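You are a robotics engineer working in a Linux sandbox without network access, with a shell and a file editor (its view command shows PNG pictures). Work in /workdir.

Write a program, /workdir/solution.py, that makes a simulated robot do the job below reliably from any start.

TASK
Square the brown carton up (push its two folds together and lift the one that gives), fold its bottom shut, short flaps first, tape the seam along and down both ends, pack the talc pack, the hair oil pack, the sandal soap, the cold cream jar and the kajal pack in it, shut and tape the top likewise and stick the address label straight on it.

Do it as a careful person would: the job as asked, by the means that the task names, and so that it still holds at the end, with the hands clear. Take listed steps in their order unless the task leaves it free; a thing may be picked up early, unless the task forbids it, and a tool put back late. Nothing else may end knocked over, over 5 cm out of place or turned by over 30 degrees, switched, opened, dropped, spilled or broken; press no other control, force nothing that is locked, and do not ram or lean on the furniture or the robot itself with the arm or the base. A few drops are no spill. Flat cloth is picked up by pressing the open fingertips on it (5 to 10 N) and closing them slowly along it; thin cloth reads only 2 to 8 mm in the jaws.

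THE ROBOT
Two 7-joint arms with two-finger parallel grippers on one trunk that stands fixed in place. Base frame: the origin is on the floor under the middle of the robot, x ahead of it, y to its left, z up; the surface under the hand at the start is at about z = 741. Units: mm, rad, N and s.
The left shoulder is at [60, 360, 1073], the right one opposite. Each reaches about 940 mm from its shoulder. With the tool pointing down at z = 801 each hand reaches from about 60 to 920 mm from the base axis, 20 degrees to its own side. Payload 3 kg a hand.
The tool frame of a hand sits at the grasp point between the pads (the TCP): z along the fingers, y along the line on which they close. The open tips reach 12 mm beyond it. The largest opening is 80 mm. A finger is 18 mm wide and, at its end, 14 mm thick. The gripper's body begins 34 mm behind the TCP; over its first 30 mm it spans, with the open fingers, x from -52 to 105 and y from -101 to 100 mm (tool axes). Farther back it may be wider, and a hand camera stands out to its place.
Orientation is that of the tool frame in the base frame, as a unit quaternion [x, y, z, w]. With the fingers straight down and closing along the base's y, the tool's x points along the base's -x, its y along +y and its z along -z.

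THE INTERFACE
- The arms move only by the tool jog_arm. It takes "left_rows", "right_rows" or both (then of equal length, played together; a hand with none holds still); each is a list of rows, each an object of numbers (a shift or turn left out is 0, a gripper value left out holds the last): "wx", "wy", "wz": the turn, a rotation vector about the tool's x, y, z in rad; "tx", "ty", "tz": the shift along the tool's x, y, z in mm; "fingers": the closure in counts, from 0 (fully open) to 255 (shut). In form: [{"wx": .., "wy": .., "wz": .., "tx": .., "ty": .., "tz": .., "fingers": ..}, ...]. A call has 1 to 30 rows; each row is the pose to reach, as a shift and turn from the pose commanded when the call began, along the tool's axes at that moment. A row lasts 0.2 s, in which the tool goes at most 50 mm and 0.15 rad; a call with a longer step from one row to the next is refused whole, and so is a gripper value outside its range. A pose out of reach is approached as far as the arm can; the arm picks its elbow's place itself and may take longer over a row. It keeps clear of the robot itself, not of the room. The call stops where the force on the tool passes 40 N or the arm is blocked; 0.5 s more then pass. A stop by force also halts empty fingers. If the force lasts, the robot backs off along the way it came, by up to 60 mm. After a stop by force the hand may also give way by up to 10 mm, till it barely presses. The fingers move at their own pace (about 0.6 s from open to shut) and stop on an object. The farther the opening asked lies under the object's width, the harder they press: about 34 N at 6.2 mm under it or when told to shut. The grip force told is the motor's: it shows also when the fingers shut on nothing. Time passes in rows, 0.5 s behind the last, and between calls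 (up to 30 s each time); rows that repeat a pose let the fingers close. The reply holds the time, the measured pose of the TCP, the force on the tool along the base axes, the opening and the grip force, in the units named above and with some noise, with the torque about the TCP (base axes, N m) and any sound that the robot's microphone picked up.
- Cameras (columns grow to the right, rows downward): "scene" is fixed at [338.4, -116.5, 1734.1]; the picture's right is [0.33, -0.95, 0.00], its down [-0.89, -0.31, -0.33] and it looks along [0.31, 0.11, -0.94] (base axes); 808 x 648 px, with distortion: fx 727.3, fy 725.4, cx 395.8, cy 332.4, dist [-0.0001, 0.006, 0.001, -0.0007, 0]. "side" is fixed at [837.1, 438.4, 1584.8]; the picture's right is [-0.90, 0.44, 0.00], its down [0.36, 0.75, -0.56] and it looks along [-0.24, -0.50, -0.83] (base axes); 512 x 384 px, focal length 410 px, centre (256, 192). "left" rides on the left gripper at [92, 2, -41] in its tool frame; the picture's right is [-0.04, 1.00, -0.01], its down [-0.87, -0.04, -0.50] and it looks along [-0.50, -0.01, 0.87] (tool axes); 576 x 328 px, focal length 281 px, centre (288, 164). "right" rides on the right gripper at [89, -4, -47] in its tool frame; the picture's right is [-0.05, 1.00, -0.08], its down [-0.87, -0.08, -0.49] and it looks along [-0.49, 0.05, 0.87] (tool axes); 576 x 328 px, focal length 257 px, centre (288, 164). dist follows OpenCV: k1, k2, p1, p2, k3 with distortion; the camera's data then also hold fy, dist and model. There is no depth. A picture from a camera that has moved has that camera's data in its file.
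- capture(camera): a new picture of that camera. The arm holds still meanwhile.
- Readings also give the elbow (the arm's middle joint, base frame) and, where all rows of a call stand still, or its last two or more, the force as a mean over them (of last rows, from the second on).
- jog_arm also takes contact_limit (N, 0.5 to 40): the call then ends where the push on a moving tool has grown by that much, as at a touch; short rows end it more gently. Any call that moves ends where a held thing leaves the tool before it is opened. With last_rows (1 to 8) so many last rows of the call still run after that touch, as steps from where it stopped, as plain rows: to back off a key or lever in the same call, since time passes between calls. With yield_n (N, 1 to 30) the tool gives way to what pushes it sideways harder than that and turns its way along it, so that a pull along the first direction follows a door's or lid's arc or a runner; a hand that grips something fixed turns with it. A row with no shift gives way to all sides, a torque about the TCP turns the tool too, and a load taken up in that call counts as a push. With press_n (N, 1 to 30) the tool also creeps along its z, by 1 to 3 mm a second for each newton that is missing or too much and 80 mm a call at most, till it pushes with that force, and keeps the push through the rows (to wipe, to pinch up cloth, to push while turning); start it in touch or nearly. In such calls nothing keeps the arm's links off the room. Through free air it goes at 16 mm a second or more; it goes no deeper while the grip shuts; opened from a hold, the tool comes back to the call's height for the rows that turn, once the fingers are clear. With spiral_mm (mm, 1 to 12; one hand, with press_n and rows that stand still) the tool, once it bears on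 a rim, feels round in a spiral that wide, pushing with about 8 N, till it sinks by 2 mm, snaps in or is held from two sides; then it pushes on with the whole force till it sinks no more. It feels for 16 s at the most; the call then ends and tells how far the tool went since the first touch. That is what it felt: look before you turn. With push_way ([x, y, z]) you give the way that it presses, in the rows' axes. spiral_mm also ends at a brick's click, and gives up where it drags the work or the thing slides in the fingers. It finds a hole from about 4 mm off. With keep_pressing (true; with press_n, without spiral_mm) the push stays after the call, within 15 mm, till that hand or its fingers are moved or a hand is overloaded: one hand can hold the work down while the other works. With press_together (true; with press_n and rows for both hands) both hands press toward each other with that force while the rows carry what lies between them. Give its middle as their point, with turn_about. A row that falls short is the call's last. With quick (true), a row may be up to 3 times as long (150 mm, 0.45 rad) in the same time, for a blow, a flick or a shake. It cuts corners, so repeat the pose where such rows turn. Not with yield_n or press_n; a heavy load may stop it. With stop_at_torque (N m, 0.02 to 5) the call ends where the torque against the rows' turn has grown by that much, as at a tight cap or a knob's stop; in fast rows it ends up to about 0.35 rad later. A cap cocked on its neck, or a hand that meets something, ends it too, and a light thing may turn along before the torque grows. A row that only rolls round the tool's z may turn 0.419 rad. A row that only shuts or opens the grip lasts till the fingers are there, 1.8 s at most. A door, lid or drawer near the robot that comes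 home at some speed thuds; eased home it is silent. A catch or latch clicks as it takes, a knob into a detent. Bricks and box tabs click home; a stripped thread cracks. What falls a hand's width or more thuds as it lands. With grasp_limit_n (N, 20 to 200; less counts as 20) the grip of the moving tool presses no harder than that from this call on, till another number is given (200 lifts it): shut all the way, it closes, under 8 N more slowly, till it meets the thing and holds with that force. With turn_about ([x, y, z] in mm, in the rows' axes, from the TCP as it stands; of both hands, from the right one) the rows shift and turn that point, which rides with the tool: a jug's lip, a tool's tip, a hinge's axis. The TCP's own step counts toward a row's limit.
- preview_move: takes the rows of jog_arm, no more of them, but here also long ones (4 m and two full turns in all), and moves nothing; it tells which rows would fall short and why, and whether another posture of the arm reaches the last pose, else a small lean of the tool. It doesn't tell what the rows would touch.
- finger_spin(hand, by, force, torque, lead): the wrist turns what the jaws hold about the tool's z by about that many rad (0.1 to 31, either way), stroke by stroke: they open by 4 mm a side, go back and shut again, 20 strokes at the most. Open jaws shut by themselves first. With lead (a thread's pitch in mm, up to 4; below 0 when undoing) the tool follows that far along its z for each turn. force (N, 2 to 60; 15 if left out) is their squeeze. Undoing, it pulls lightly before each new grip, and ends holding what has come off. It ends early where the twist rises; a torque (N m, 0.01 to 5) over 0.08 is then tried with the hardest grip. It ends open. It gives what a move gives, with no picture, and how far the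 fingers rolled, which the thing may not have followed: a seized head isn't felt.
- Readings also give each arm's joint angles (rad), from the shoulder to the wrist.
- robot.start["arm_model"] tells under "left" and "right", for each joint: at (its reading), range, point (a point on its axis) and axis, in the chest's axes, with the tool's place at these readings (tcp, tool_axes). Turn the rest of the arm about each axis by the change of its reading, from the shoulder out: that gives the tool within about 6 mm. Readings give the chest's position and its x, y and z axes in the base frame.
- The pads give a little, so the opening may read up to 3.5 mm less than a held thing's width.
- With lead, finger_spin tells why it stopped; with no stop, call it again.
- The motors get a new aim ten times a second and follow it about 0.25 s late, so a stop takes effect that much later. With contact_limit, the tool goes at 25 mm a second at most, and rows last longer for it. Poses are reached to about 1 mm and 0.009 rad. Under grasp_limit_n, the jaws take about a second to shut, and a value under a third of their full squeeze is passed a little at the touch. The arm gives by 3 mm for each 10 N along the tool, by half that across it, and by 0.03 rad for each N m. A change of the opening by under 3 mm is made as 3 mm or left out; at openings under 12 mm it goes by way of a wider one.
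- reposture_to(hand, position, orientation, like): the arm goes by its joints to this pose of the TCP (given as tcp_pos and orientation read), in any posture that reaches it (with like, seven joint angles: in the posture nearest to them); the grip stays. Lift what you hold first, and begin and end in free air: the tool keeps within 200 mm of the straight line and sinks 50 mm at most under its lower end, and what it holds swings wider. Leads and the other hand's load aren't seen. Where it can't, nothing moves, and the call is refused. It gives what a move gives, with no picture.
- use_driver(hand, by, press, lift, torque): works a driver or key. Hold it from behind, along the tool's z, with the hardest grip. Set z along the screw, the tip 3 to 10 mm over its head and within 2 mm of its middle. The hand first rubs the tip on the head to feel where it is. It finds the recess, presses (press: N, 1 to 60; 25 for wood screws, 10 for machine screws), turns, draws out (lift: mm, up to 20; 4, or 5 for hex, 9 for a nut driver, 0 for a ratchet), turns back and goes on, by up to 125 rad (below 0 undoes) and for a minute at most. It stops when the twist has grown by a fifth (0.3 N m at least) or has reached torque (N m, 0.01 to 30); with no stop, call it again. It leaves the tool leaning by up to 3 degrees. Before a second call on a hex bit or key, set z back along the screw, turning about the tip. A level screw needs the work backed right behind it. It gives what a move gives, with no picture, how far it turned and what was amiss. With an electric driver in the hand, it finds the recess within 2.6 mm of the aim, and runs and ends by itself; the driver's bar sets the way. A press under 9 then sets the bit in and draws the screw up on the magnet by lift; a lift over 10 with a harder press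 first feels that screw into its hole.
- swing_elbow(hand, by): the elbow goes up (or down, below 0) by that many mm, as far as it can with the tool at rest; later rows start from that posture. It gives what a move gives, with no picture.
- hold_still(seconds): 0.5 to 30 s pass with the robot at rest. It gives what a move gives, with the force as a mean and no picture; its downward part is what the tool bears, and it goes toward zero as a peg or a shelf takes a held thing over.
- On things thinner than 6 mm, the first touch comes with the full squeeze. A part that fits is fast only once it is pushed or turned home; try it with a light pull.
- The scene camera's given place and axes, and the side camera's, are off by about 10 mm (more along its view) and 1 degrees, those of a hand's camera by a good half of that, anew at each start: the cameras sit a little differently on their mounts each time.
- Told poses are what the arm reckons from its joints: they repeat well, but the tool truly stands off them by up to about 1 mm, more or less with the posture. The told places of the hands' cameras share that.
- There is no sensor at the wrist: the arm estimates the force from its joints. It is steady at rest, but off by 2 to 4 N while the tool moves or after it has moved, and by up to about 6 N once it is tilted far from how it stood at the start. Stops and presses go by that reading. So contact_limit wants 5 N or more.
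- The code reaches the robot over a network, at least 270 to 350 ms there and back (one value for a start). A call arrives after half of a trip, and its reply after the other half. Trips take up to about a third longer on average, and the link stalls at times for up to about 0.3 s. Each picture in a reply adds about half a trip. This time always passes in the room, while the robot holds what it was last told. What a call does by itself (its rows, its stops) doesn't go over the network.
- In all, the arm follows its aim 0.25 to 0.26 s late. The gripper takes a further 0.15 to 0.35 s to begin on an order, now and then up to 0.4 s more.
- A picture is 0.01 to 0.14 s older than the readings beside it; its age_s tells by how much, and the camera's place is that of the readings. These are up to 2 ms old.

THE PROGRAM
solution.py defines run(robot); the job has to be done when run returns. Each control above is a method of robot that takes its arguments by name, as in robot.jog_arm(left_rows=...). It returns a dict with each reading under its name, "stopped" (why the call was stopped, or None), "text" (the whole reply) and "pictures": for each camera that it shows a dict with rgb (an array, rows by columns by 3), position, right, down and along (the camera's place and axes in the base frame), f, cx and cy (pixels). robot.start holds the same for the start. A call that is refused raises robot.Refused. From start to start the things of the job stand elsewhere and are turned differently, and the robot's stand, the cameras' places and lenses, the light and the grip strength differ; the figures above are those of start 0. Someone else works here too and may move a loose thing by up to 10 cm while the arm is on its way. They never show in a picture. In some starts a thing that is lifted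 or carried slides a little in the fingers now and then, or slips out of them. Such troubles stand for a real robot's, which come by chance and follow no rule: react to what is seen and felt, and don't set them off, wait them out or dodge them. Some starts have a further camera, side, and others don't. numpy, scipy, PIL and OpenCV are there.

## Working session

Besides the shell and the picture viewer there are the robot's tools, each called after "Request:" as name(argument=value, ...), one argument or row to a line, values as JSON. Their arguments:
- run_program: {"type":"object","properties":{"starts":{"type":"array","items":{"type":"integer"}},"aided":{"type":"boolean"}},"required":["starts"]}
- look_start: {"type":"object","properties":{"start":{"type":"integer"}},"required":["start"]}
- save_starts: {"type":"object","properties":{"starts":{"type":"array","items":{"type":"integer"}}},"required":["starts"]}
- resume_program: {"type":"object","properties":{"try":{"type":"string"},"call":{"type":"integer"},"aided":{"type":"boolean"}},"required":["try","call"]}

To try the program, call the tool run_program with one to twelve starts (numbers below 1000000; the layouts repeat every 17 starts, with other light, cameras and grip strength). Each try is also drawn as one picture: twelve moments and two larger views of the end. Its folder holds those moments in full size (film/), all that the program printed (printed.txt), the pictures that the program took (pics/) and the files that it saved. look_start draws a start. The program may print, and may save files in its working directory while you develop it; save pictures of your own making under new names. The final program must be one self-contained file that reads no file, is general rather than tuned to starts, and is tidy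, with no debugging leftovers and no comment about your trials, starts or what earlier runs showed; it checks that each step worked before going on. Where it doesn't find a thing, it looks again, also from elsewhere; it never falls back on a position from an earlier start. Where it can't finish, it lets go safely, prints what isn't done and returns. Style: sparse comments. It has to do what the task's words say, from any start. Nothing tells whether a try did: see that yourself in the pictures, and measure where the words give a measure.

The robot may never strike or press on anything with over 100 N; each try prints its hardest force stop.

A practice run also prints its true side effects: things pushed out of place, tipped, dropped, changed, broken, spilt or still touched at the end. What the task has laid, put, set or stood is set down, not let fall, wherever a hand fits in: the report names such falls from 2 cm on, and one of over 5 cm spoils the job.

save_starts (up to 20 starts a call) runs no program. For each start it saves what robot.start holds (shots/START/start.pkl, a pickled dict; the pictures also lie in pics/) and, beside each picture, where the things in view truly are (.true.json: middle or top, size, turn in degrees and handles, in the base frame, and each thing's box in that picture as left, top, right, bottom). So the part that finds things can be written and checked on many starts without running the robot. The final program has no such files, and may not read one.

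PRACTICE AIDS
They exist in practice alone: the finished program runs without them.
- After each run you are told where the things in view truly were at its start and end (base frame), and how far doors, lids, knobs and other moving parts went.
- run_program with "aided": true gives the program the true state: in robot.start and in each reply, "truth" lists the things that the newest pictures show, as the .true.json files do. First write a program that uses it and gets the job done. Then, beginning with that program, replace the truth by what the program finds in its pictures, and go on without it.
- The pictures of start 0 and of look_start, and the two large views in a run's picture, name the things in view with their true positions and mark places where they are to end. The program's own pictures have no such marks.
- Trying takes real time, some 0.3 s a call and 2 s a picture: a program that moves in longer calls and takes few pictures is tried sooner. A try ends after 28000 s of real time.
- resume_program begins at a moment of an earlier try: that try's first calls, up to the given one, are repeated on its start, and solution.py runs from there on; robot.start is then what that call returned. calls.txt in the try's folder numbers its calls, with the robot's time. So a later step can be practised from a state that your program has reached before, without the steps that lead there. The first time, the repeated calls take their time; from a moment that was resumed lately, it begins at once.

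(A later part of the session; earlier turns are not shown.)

```bash
cd /workdir && cat src/a_base.py src/a_kin.py src/b_arms.py
```

```text
import re
from itertools import combinations, product

import cv2
import numpy as np
from scipy import ndimage
from scipy.optimize import least_squares
from scipy.spatial.transform import Rotation

HANDS = ("left", "right")
EX, EY, EZ = np.eye(3)
rad, deg = np.radians, np.degrees
SIDES = tuple(zip(HANDS, (1, -1)))
TABLE = 741.0


class Failed(Exception):
    pass


class Unseen(Failed):
    pass


class Beyond(Failed):
    pass


# ---------------------------------------------------------------- geometry

def unit(v):
    v = np.asarray(v, float)
    return v / np.linalg.norm(v)


def sin(angle):
    return np.sin(rad(angle))


def cos(angle):
    return np.cos(rad(angle))


def wrap(angle, period=360.0):
    return (angle + period / 2) % period - period / 2


def heading(v):
    return deg(np.arctan2(v[1], v[0]))


def rot(axis, angle):
    return cv2.Rodrigues(unit(axis) * rad(angle))[0]


def pose(p=(0, 0, 0), R=np.eye(3)):
    T = np.eye(4)
    T[:3, :3], T[:3, 3] = R, p
    return T


def inv(T):
    return pose(-T[:3, :3].T @ T[:3, 3], T[:3, :3].T)


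def apply(T, points):
    return np.asarray(points, float) @ T[:3, :3].T + T[:3, 3]


def flat_pose(x, y, z, yaw):
    return pose((x, y, z), rot(EZ, yaw))


def shifted(T, by):
    return pose(T[:3, 3] + np.asarray(by, float), T[:3, :3])


def aim(z, x):
    """Tool axes with the fingers along z and the camera's side toward x."""
    z = unit(z)
    y = unit(np.cross(z, x))
    return np.column_stack([np.cross(y, z), y, z])


def rotvec(R):
    return Rotation.from_matrix(R).as_rotvec()


def gap(A, B):
    return np.linalg.norm(A[:3, 3] - B[:3, 3]), np.linalg.norm(rotvec(A[:3, :3].T @ B[:3, :3]))


def close(A, B, mm, radians):
    return all(np.less(gap(A, B), (mm, radians)))


def blend(A, B, s):
    turn = Rotation.from_rotvec(rotvec(A[:3, :3].T @ B[:3, :3]) * s).as_matrix()
    return pose(A[:3, 3] * (1 - s) + B[:3, 3] * s, A[:3, :3] @ turn)


DOWN = aim(-EZ, -EX)


class Chain:
    """One arm's joints, to foresee what it can reach."""

    def __init__(self, model, chest):
        self.zero = np.array(model["at"])
        self.low, self.high = np.array(model["range"]).T
        self.points = apply(chest, model["point"])
        self.axes = np.array([chest[:3, :3] @ unit(a) for a in model["axis"]])
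        self.skew = np.array([np.cross(np.eye(3), a) for a in self.axes])
        self.skew2 = self.skew @ self.skew
        self.tool = chest @ pose(model["tcp"], Rotation.from_matrix(np.array(model["tool_axes"]).T).as_matrix())
        self.shoulder = self.points[0]
        self.low[3] = max(self.low[3], 0.55)
        self.wary = np.array([0.1, 0.1, 0.1, 0, 0.1, 0.1, 0.2])

    def forward(self, q):
        d = (q - self.zero)[:, None, None]
        turns = np.eye(3) + np.sin(d) * self.skew + (1 - np.cos(d)) * self.skew2
        R, p = np.eye(3), np.zeros(3)
        points, axes = np.empty((7, 3)), np.empty((7, 3))
        for i in range(7):
            points[i], axes[i] = R @ self.points[i] + p, R @ self.axes[i]
            R = R @ turns[i]
            p = points[i] - R @ self.points[i]
        return pose(p, R) @ self.tool, points, axes

    def wrist(self, T):
        back = T[:3, 3] - 207 * T[:3, 2]
        toward = self.shoulder - back
        return back + 88 * unit(toward - toward @ T[:3, 2] * T[:3, 2])

    def span(self, T):
        """From the shoulder to the wrist; the stretched arm has 720."""
        return np.linalg.norm(self.wrist(T) - self.shoulder)

    def solve(self, goal, q, steps=25):
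        """Joint angles near q for that pose, and by how many mm they miss it."""
        q = q.copy()
        for k in range(steps + 1):
            T, points, axes = self.forward(q)
            error = np.r_[(goal[:3, 3] - T[:3, 3]) / 300, cv2.Rodrigues(goal[:3, :3] @ T[:3, :3].T)[0][:, 0]]
            miss = 300 * np.linalg.norm(error)
            if k == steps or (miss < 0.5 and k >= 2):
                return q, miss
            J = np.vstack([np.cross(axes, T[:3, 3] - points).T / 300, axes.T])
            ease = 0.3 * (np.maximum(self.low + 0.5 - q, 0) - np.maximum(q - self.high + 0.5, 0)) * (k < steps - 8)
            for _ in range(2):
                back = J.T @ np.linalg.inv(J @ J.T + 0.002 * np.eye(6))
                dq = back @ error + ease - back @ (J @ ease)
                ended = ((q <= self.low) & (dq < 0)) | ((q >= self.high) & (dq > 0))
                if not ended.any():
                    break
                J[:, ended] = 0
            q = np.clip(q + dq / max(1.0, np.abs(dq).max() / 0.3), self.low, self.high)

    def follow(self, q, poses):
        """The posture at the end of the way, and the least room on it; below 0 if the way fails."""
        room, here = 9.0, self.forward(q)[0]
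        for goal in poses:
            d, a = gap(here, goal)
            n = int(max(d / 80, a / 0.3)) + 1
            for i in range(n):
                q, miss = self.solve(blend(here, goal, (i + 1) / n), q)
                if miss > 1.5:
                    return q, -miss
                elbow = self.forward(q)[1][3] - self.shoulder
                room = min(room, max(0, (np.minimum(q - self.low, self.high - q) - self.wary).min()), (elbow[2] + 90) / 300,
                           0.15 + abs(q[5]) / 2)
            here = goal
        return q, room

    def posture(self, poses, near):
        """A posture at the first pose, with the elbow up, from which the others are best followed; and its room."""
        toward = rad(heading(poses[0][:3, 3] - 200 * poses[0][:3, 2] - self.shoulder))
        side = np.sign(self.shoulder[1])
        seeds = [near] + [np.array([toward + side * swing, 0.5, -side * swing, 1.7, q5, 0.9, q7])
                          for swing in (0.0, 0.7) for q5 in (-1.3, 0.0, 1.3) for q7 in (-2.4, 0.8)]
        best = (-np.inf, near, -9.0)
        for seed in seeds:
            q, miss = self.solve(poses[0], seed, 50)
            if miss < 1.0:
                room = self.follow(q, poses)[1]
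                score = min(room, 0.5) - 0.02 * np.abs(q - near).sum()
                if score > best[0]:
                    best = (score, q, room)
        return best[1:]


# ---------------------------------------------------------------- arms

class Arms:
    """Moves the tools through poses of the base frame and keeps track of what is commanded."""

    def __init__(self, robot):
        self.robot = robot
        self.last = robot.start
        self.cmd = {h: self.measured(h) for h in HANDS}
        chest = pose(self.last["chest position"], np.array(self.last["chest axes"]).T)
        self.chain = {h: Chain(self.last["arm_model"][h], chest) for h in HANDS}
        self.high = TABLE + 310
        self.heard, self.taken, self.slips = [], {}, []

    def measured(self, hand):
        return pose(self.last[hand + "_tcp_pos"], Rotation.from_quat(self.last[hand + "_orientation"]).as_matrix())

    def force(self, hand):
        return np.array(self.last[hand + "_force"], float)

    def width(self, hand):
        return self.last[hand + "_grip_width"]

    def joints(self, hand):
        return np.array(self.last[hand + "_joint angles"], float)

    def call(self, control, **args):
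        reply = getattr(self.robot, control)(**args)
        self.last = {**self.last, **reply}
        for sounds in re.findall(r"heard: (.*)", reply["text"]):
            self.heard += re.findall(r"\w+", sounds)
        moved = [h for h in HANDS if h + "_rows" in args or h == args.get("hand")]
        for hand in [h for h in self.taken if self.width(h) < 8 or h in moved and "left the tool" in reply["text"]]:
            del self.taken[hand]
            self.resync(hand)
            self.slips.append(self.cmd[hand][:2, 3])
            raise Failed(f"what the {hand} hand held has slipped out")
        return reply

    def rows(self, hand, poses, openings):
        rows = []
        for T, opening in zip(poses, openings):
            D = inv(self.cmd[hand]) @ T
            row = dict(zip(("tx", "ty", "tz", "wx", "wy", "wz"), map(float, np.r_[D[:3, 3], rotvec(D[:3, :3])])))
            if opening is not None:
                row["fingers"] = int(round(255 * (1 - np.clip(opening, 0, 80) / 80)))
            rows.append(row)
        return rows

    def move(self, ways, step=45.0, turn=0.14, opening=None, **options):
        """ways: a pose or a list of poses for each hand, or a list of such with one pose each.
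        opening: one for all, or one for each pose. Returns why the move was stopped, or None."""
        if isinstance(ways, list):
            ways = {h: [w[h] for w in ways] for h in ways[0]}
        ways = {h: [w] if isinstance(w, np.ndarray) else list(w) for h, w in ways.items()}
        legs = max(map(len, ways.values()))
        ways = {h: [self.cmd[h]] + w + w[-1:] * (legs - len(w)) for h, w in ways.items()}
        dense, openings = {h: [] for h in ways}, []
        for k in range(legs):
            spans = [gap(w[k], w[k + 1]) for w in ways.values()]
            n = max(1, int(np.ceil(max(max(d / step, a / turn) for d, a in spans) - 1e-6)))
            openings += [opening[k] if np.ndim(opening) else opening] * n
            for h, w in ways.items():
                dense[h] += [blend(w[k], w[k + 1], (i + 1) / n) for i in range(n)]
        k = 0
        while k < len(openings):
            part = {h: d[k:k + 30] for h, d in dense.items()}
            reply = self.call("jog_arm", **{h + "_rows": self.rows(h, d, openings[k:]) for h, d in part.items()}, **options)
            why = reply["stopped"] or ("out of reach" if "out of reach" in reply["text"] else None)
            for h, d in part.items():
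                self.cmd[h] = d[-1]
                if why or "press_n" in options:
                    self.resync(h)
            row = re.search(r"stopped in row (\d+)", reply["text"])
            if why and "left the tool" not in reply["text"]:
                return why
            k += int(row.group(1)) if row else 30
        return None

    def resync(self, hand):
        self.cmd[hand] = self.measured(hand)

    def grip(self, hand, opening, **options):
        self.taken.pop(hand, None)
        self.move({hand: self.cmd[hand]}, opening=opening, **options)

    def take(self, hand, width, force):
        self.grip(hand, 0, grasp_limit_n=force)
        if abs(self.width(hand) + 1 - width) > 6:
            self.grip(hand, width + 16)
            raise Failed(f"the {hand} hand has missed its hold")
        self.taken[hand] = self.cmd[hand]

    def set_down(self, hand, goal, play=16):
        self.go({hand: shifted(goal, 16 * EZ)}, step=22, turn=0.08)
        self.move({hand: shifted(goal, -EZ)}, step=4, contact_limit=8)
        self.grip(hand, self.width(hand) + play)
        self.go({hand: shifted(goal, 70 * EZ)}, step=22)

    def let_go(self):
        """Backs both hands off, and sets what they hold down where it was taken."""
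        for hand in HANDS:
            self.resync(hand)
            if self.width(hand) < 8:
                self.grip(hand, 30)
            if hand not in self.taken and self.cmd[hand][2, 3] < self.high - 50:
                self.move({hand: self.cmd[hand] @ pose((0, 0, -50))}, step=10)
        for hand in sorted(HANDS, key=self.taken.__contains__):
            if hand in self.taken:
                self.bring(hand, [self.taken[hand]], step=22, turn=0.08)
                self.set_down(hand, self.taken[hand])
            self.rest(hand)

    def go(self, ways, **options):
        why = self.move(ways, **options)
        if why:
            raise Failed("a move was stopped: " + why)

    def reposture(self, hand, goal, q, depth=0):
        try:
            reply = self.call("reposture_to", hand=hand, position=goal[:3, 3].tolist(), like=q.tolist(),
                              orientation=Rotation.from_matrix(goal[:3, :3]).as_quat().tolist())
        except self.robot.Refused as refusal:
            if depth > 2:
                raise Failed(f"the {hand} arm finds no way: {refusal}")
            chain, half = self.chain[hand], (self.joints(hand) + q) / 2
            middle = pose((self.cmd[hand][:3, 3] + goal[:3, 3]) / 2 + 40 * EZ, chain.forward(half)[0][:3, :3])
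            half = chain.solve(middle, half, 40)[0]
            self.reposture(hand, chain.forward(half)[0], half, depth + 1)
            return self.reposture(hand, goal, q, depth + 1)
        self.cmd[hand] = goal
        if reply["stopped"]:
            self.resync(hand)
            raise Failed("a move was stopped: " + reply["stopped"])

    def above(self, hand, T):
        inward = unit((self.chain[hand].shoulder - T[:3, 3]) * (1, 1, 0))
        rise = max(self.high - T[2, 3], 0.0)
        return shifted(T, rise * (EZ + 0.12 * inward))

    def room(self, hand, way):
        return self.chain[hand].posture([self.above(hand, way[0])] + way, self.joints(hand))[1]

    def reaches(self, hand, way, room=0.05):
        return self.room(hand, way) > room

    def bring(self, hand, way, opening=None, **options):
        """Takes the hand over everything to above the way's start, in a posture that can follow the way."""
        chain, goal = self.chain[hand], self.above(hand, way[0])
        if self.cmd[hand][2, 3] < self.high - 1:
            why = self.move({hand: self.above(hand, self.cmd[hand])}, **options)
            if why and (why != "out of reach" or self.cmd[hand][2, 3] < self.high - 200):
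                raise Failed("a move was stopped: " + why)
        room = chain.follow(self.joints(hand), [goal] + way)[1]
        if gap(self.cmd[hand], goal)[1] > 2.6:
            room = -1.0
        q, best = chain.posture([goal] + way, self.joints(hand)) if room < 0.3 else (None, room)
        if max(room, best) < 0:
            raise Failed(f"the {hand} hand can't reach {way[0][:3, 3].round()}")
        if room < 0 or room < best - 0.1:
            self.reposture(hand, goal, q)
        why = self.move({hand: goal}, opening=opening, **options)
        if why == "out of reach" or not why and chain.follow(self.joints(hand), way)[1] < 0:
            self.reposture(hand, goal, chain.posture([goal] + way, self.joints(hand))[0])
            why = self.move({hand: goal}, opening=opening, **options)
        if why:
            raise Failed("a move was stopped: " + why)

    def bring_both(self, ways, opening):
        for hand in HANDS:
            self.bring(hand, [w[hand] for w in ways], opening)
        self.go(ways[0], step=35)

    def rest(self, hand):
        side = 1 if hand == "left" else -1
        place = pose((430, side * 520, self.high + 20), DOWN)
        if gap(self.cmd[hand], place)[0] > 20:
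            self.bring(hand, [place])
```

```bash
cd /workdir && cat src/h_eyes.py src/d_shapes.py
```

```text
# ---------------------------------------------------------------- seeing

SIZES = {TALC: (105, 52, 30), OIL: (108, 36, 36), SOAP: (78, 50, 27), JAR: (50, 50, 34), KAJAL: (85, 24, 20)}
FEEDER_TOP = 75.0
SURVEY = {"left": ((660, 230, 0, 38), (660, -10, -10, 38), (690, 300, -90, 55), (640, -60, -70, 55), (600, 150, 180, 0)),
          "right": ((660, -620, 0, 38), (660, -300, 0, 38), (660, -20, 5, 38), (640, -150, 80, 55), (690, -450, 90, 55),
                    (620, -520, 180, 0))}


def pack_shape(length, width, height):
    return [cuboid(length / 2, width / 2, (0, height))]


def lid_shape(_, width, height):
    return [drum(0, 0, width / 2, (0.68 * height, height))]


def label_shape(wider):
    return [cuboid(57 + wider, 38 + wider, (0,))]


def gun_shape(wider):
    return [cuboid((-60 - wider, 68 + wider), 11 + wider, (16.5, 41.5)), drum(130, 26, 36 + wider, (53.5,))]


def flipped_gun_shape(wider):
    hub = drum(130, -26, 36 + wider, (56,))
    return [cuboid((-60 - wider, 36), 11 + wider, (7, 32)), hub[hub[:, 1] < -40]]


def flat_shape(wider):
    boards = ((124, -182, 38, 9), (120, 30, 182, 5), (124, -32, 182, 0), (120, -182, -30, 3), (46, -185, 0, 7), (46, -9, 185, 2))
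    return [cuboid(x + wider, (right - wider, left + wider), (z, z + 4)) for x, right, left, z in boards]


def lying_shape(angle):
    wall = np.array([EX, *flap_axes(EY, 90 - angle)])
    half = np.vstack([cuboid(124, END - 7, (0, 4)) + (SIDE - 4) * wall[1], cuboid(120, SIDE - 7, (0, 4)) @ wall + (END - 4) * EY])
    return [np.vstack([half, -half]) + half[:, 2].max() * EZ]


def standing_shape(top, shear, *flaps):
    """The flaps' angles go round from the one at +x, a long one."""
    parts = [np.vstack([cuboid(SIDE, END - 5, (0, top - 2)), cuboid(SIDE - 5, END, (4, top - 6))])]
    for k, angle in enumerate(flaps):
        half, width, crease = (END, SIDE, top - 6) if k % 2 else (SIDE, END, top - 2)
        parts.append(apply(flat_pose(0, 0, crease, 90 * k) @ pose((half - 2, 0, 0), rot(EY, -angle)), cuboid(2, width - 7, (0, FLAP))))
    return [part + part[:, :1] * sin(shear) * EY for part in parts]


def corners(block):
    return apply(block.T, pack_shape(*block.size)[0])


def place_of(T):
    return (*T[:3, 3], heading(T[:, 0]))


def peaks(image, count):
    tops = np.argwhere(image == ndimage.maximum_filter(image, 15))
    return sorted(map(tuple, tops), key=image.__getitem__, reverse=True)[:count]


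class Eyes:
    """Finds things with the hands' cameras and keeps where they are."""

    def __init__(self, arms):
        self.arms, self.table = arms, TABLE
        self.goods, self.fixed = {}, {}
        self.offset, self.tone = dict.fromkeys(HANDS, np.eye(4)), dict.fromkeys(HANDS, 0.0)
        self.colours = {hand: dict(COLOURS) for hand in HANDS}
        self.rim = self.top = None

    def snap(self, hand):
        arms = self.arms
        view = View(arms.call("capture", camera=hand)["pictures"][hand], hand)
        view.T, view.log, view.colours = view.T @ self.offset[hand], view.log - self.tone[hand], self.colours[hand]
        fingers = [apply(arms.measured(hand), finger(side, arms.width(hand))) for side in (1, -1)]
        view.clear = view.cover(fingers, 14) == 0
        return view

    def look(self, hand, target, distance, R=DOWN):
        """A picture from above and that far off, with the hand tilted from R about its y."""
        arms = self.arms
        ahead = unit(np.cross(R[:, 1], EZ))
        side = np.sign(ahead @ R @ (-0.5, 0, 0.87))
        shoulder = arms.chain[hand].shoulder[:2]
        out = (target - side * distance * ahead)[:2] - shoulder
        T = pose((*(shoulder + out * min(1, 660 / np.linalg.norm(out))), arms.high + 30), aim(-EZ, -ahead))
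        for _ in range(4):
            x, y, z = apply(inv(T), target) - (90, 0, -44)
            T = T @ pose(R=rot(EY, deg(np.arctan2(x, z)) + 30) @ rot(EX, -0.2 * deg(np.arctan2(y, z))))
        arms.bring(hand, [T], 80)
        return self.snap(hand)

    def overview(self, hand, x, y, yaw, lean):
        self.arms.bring(hand, [flat_pose(x, y, self.arms.high, yaw) @ pose(R=rot(EY, -lean) @ aim(-EZ, EX))], 80)
        return self.snap(hand)

    def look_round(self, aside=0):
        views = []
        self.arms.rest("right")
        for hand, stops in SURVEY.items():
            views += [self.overview(hand, x - aside / 2, y + aside, yaw, lean) for x, y, yaw, lean in stops]
            self.arms.rest(hand)
        return views

    def grid(self, height):
        return np.stack(np.meshgrid(np.arange(430, 1000, 4), np.arange(-960, 540, 4), self.table + height, indexing="ij"), -1)[:, :, 0]

    def adjust(self, views):
        """Calibrates the cameras' places and colours, and finds the table's top."""
        offset = calibrate(views)
        for hand in HANDS:
            own = [view for view in views if view.hand == hand]
            colours = np.vstack([sample(view.log, view.project(self.grid(0)[40:115, 45:315])).reshape(-1, 3) for view in own])
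            colours = colours[colours.max(1) > np.nanmedian(colours[:, 1]) - 0.6]
            warmth = colours[:, 0] - colours[:, 2]
            tone = np.median(colours[abs(warmth - np.percentile(warmth, 35)) < 0.08], 0)
            self.offset[hand], self.tone[hand] = self.offset[hand] @ offset[hand], self.tone[hand] + tone
            for view in own:
                view.T, view.log = view.T @ offset[hand], view.log - tone
        patches = ndimage.label(ndimage.binary_opening(Fit(views, "table", None).plan(self.grid(0)) > 0.5, iterations=3))[0]
        top = np.isin(patches, patches[45:115, 75:310]) & (patches > 0)
        self.rim = cv2.convexHull(self.grid(0)[top][:, :2].astype(np.float32))
        self.top = cv2.fillConvexPoly(np.zeros(top.shape), cv2.convexHull(np.argwhere(top)[:, ::-1]), 1)

    def on_table(self, points, margin=12):
        return all(cv2.pointPolygonTest(self.rim, (float(p[0]), float(p[1])), True) > margin for p in points)

    def others(self, name):
        blocks = {**{n: [b] for n, b in self.goods.items()}, **self.fixed}
        return [corners(b) for n in blocks if n != name for b in blocks[n]]

    def spots(self, fit, height, radius, count=3):
        grid = self.grid(height)
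        plan = fit.plan(grid) * ndimage.binary_erosion(self.top, iterations=5)
        stands_out = ndimage.gaussian_filter(plan, radius / 4) - 0.5 * ndimage.gaussian_filter(plan, radius / 2)
        return [grid[spot][:2] for spot in peaks(stands_out, count)]

    def accept(self, what, fits, least):
        numbers, quality = max(fits, key=lambda fit: fit[1])
        if quality < least:
            raise Unseen(f"the {what} isn't seen")
        return flat_pose(*numbers[:4]), numbers[4:]

    def find_label(self, views, near=None):
        """The label on its feeder; without near, also the table's height, from the feeder's."""
        fit, grid = Fit(views, "label", label_shape), self.grid(FEEDER_TOP)
        plan, nearby = fit.plan(grid, 0.6), lattice((-100, 100), (-100, 100), (0, 0), 4)
        matches, yaws = [], range(-40, 41, 5)
        for yaw in yaws:
            x, y, _ = (nearby @ rot(EZ, yaw)).T
            label = (abs(x) < 55) & (abs(y) < 36)
            frame = (abs(x - 26) < 54) & (abs(y) < 54) & ((x > 59) | (abs(y) > 40))
            matches.append(cv2.filter2D(np.log(plan + 0.1), -1, (label / label.sum() - frame / frame.sum()).reshape(51, 51).T))
        matches = np.array(matches) * self.top * (near is None or np.linalg.norm(grid - near[:3, 3], axis=-1) < 130)
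        guesses = [np.array([*grid[spot], yaws[matches[:, spot[0], spot[1]].argmax()], 0.4]) for spot in peaks(matches.max(0), 4)]
        spread = np.array([10, 10, 8 * (near is None), 8, 0.7])
        L = self.accept("address label", [fit.refine(guess, guess, spread) for guess in guesses], 0.5)[0]
        self.table = L[2, 3] - FEEDER_TOP
        self.fixed["feeder"] = [Block(L @ pose((26, 0, -FEEDER_TOP)), (118, 120, FEEDER_TOP)),
                                Block(L @ pose((0, 0, -FEEDER_TOP)), (118, 80, FEEDER_TOP + 2))]
        return L

    def find_gun(self, views):
        """Its frame, and whether it lies with its plate up."""
        def fits(shape, height, radius, marks):
            fit = Fit(views, "red", shape, self.others("gun"))
            found = [fit.best([(*(spot - rot(EZ, yaw)[:2, :2] @ mark), self.table, yaw, 0) for yaw in range(0, 360, 4) for mark in marks],
                              (6, 6, 0, 3, 0.7)) for spot in self.spots(fit, height, radius)]
            return found, max(fit.covered(numbers) for numbers, _ in found)

        roll_up, covered = fits(gun_shape, 53, 25, [(130, 26)])
        plate_up, rival = fits(flipped_gun_shape, 25, 14, [(-35, 0), (-12, 0), (11, 0)])
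        flipped = rival > covered
        print(f"   gun {covered:.0f} q{max(q for _, q in roll_up):.2f} / {rival:.0f} q{max(q for _, q in plate_up):.2f}")  # DEBUG
        G = self.accept("tape gun", *((plate_up, 0.65) if flipped else (roll_up, 0.45)))[0] @ pose((0, 0, HANDLE_Z))
        self.fixed["gun"] = gun_blocks(G)
        return G, flipped

    def find_flat(self, views):
        fit = Fit(views, "card", flat_shape, self.others("carton"))
        guesses = [(*spot, self.table, yaw, 0) for spot in self.spots(fit, 8, 90) for yaw in range(-60, 61, 10)]
        F = self.accept("flat carton", [fit.best(guesses, (20, 20, 0, 6, 0.7))], 0.5)[0]
        self.fixed["carton"] = [Block(F, (252, 374, 14))]
        return F

    def find_good(self, name, views, near=None):
        """Near where it was and as large, or else anywhere on the table, lying on either long face."""
        fit, boxy = Fit(views, name, pack_shape if name != JAR else lid_shape, self.others(name)), name != JAR
        length, width, height = SIZES[name]
        if near:
            fits = [fit.best([(*place_of(near.T), *near.size)], (10, 10, 0, 12 * boxy, boxy, 1, 0.5))]
        else:
            fits = [fit.best([(*spot, self.table, yaw, *size) for yaw in range(0, 1 + 160 * boxy, 20)],
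                             (8, 8, 0, 12 * boxy, *(0.06 * np.multiply(size, (boxy, 1, 1)))))
                    for spot in self.spots(fit, 0.7 * height, width / 2.5)
                    for size in [(length, width, height), (length, height, width)][:1 + (name in (TALC, SOAP))]]
        T, size = self.accept(name, fits, 0.55)
        self.goods[name] = Block(T, size if boxy else size[[1, 1, 2]])
        return self.goods[name]

    def learn_card(self, views, F, x, y):
        card = apply(F, lattice((-x, x), (-y, y), (9, 9)))[None]
        for hand in HANDS:
            logs = np.hstack([sample(view.log, view.project(card)) for view in views if view.hand == hand])[0]
            if np.isfinite(logs).any():
                self.colours[hand]["card"] = colour_of(np.nanmedian(logs, 0))

    def survey(self, aside):
        views = self.look_round(aside)
        self.adjust(views)
        self.goods.clear()
        self.fixed.clear()
        found = self.find_label(views), self.find_gun(views)[0]
        for name in GOODS:
            self.find_good(name, views)
        middle = self.spots(Fit(views, "card", None, self.others("carton")), 8, 90)[0]
        self.learn_card(views, flat_pose(*middle, self.table, 0), 70, 100)
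        F = self.find_flat(views)
        self.learn_card(views, F, 100, 160)
        return (*found, F)

    def insist(self, find, views):
        try:
            return find(views)
        except Unseen:
            return find(self.look_round())

    def good(self, name, hand):
        try:
            return self.find_good(name, [self.snap(hand)], self.goods[name])
        except Unseen:
            views = [self.look(hand, self.goods[name].T[:3, 3], 150, rot(EZ, yaw) @ DOWN) for yaw in (-35, 35)]
            return self.insist(lambda views: self.find_good(name, views), views)

    def packed(self, name, K):
        """Whether the good's colour shows inside the open carton."""
        view = self.overview("right", K[0, 3] - 60, K[1, 3], heading(K[:, 0]), 30)
        plan = Fit([view], name, None).plan(apply(K, lattice((-60, 60), (-96, 96), (45, 45), 4)).reshape(49, 31, 3))
        return ndimage.gaussian_filter(plan, 2.5, mode="constant").max() > 0.38

    def flat(self, near):
        return self.insist(self.find_flat, [self.look("right", near[:3, 3], 70)])

    def gun(self, near):
        """Looks again until the whole gun is in view."""
        for _ in range(3):
            G, flipped = self.insist(self.find_gun, [self.look("right", apply(near, (60, 10, 0)), 50)])
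            if close(G, near, 50, 0.5):
                break
            near = G
        return G, flipped

    def label(self, near):
        x, y = near[:2, 3]
        return self.insist(lambda views: self.find_label(views, near), [self.overview("left", x - 150, y, heading(near[:, 0]), 45)])

    def stuck_label(self, near):
        guess = np.array([*place_of(near), 0.4])
        for distance in (60, -40, 160):
            fit = Fit([self.look("right", near[:3, 3], distance, rot(EZ, guess[3]) @ DOWN)], "label", label_shape)
            fits = [fit.refine(guess + (x, y, 0, 0, 0), guess, np.array([20, 20, 0, 10, 0.7])) for x, y in product((-9, 0, 9), repeat=2)]
            if max(quality for _, quality in fits) >= 0.6:
                return self.accept("label on the carton", fits, 0.6)[0]
        return None

    def carton(self, views, near, shape, forms, spread, hidden=()):
        """The carton's frame, within a hand's width of near, and its measures, which are about those of one of the forms."""
        fit, spread = Fit(views, "card", shape, self.others("carton") + list(hidden)), (15, 15, 0, 6, *spread)
        fits = [fit.best([(*place_of(near), *form) for form in forms], spread)]
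        if fits[0][1] < 0.7:
            tries = product((-80, -40, 0, 40, 80), (-80, -40, 0, 40, 80), range(-60, 61, 20), forms)
            fits.append(fit.best([(*place_of(near @ flat_pose(x, y, 0, yaw)), *form) for x, y, yaw, form in tries], spread, 4))
        return self.accept("carton", fits, 0.5)


# ---------------------------------------------------------------- shapes

def cuboid(xs, ys, zs):
    return np.array(list(product(*[v if np.ndim(v) else (-v, v) for v in (xs, ys, zs)])), float)


def drum(x, y, radius, zs):
    return np.array([(x + radius * cos(a), y + radius * sin(a), z) for a in range(0, 360, 15) for z in zs])


def lattice(xs, ys, zs, pitch=13.0):
    axes = [np.linspace(a, b, int(np.ceil(abs(b - a) / pitch)) + 1) for a, b in (xs, ys, zs)]
    return np.stack(np.meshgrid(*axes), -1).reshape(-1, 3)


HAND = np.vstack([lattice((-18, 18), (-101, 101), (-34, -100), 19), lattice((80, 105), (-14, 14), (-41, -80), 28),
                  lattice((-52, -30), (-21, 21), (-40, -82), 22), lattice((-45, 45), (-88, 45), (-105, -260), 45)])
FINGER = np.array([(x, y, z) for x in (-9, 0, 9) for y, z in ((0, 12), (14, 12), (18, -2), (22, -16), (26, -30))], float)
WRIST = lattice((-55, 55), (-55, 55), (-60, 0), 37)


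def finger(side, opening):
    return (FINGER + opening / 2 * EY) * (1, side, 1)


def outline(chain, T, opening, sides=(1, -1)):
    """Points on a hand and its wrist."""
    return np.vstack([apply(T, np.vstack([HAND] + [finger(s, opening) for s in sides])), chain.wrist(T) + WRIST])


class Block:
    """Something on the table: a frame under its middle, x along its length, and its size."""

    def __init__(self, T, size):
        self.T, self.size = T, np.array(size, float)

    def distance(self, points):
        p = np.abs(apply(inv(self.T), points)) - self.size * (0.5, 0.5, 1)
        return np.linalg.norm(np.maximum(p, 0), axis=-1) + np.minimum(p.max(-1), 0)

    def grown(self, by):
        return Block(self.T, self.size + (2 * by, 2 * by, 0))

    def footprint(self):
        x, y = self.size[:2] / 2
        return apply(self.T, lattice((-x, x), (-y, y), (0, 0)))


def clearance(points, blocks):
    return min((b.distance(points).min() for b in blocks), default=np.inf)
```

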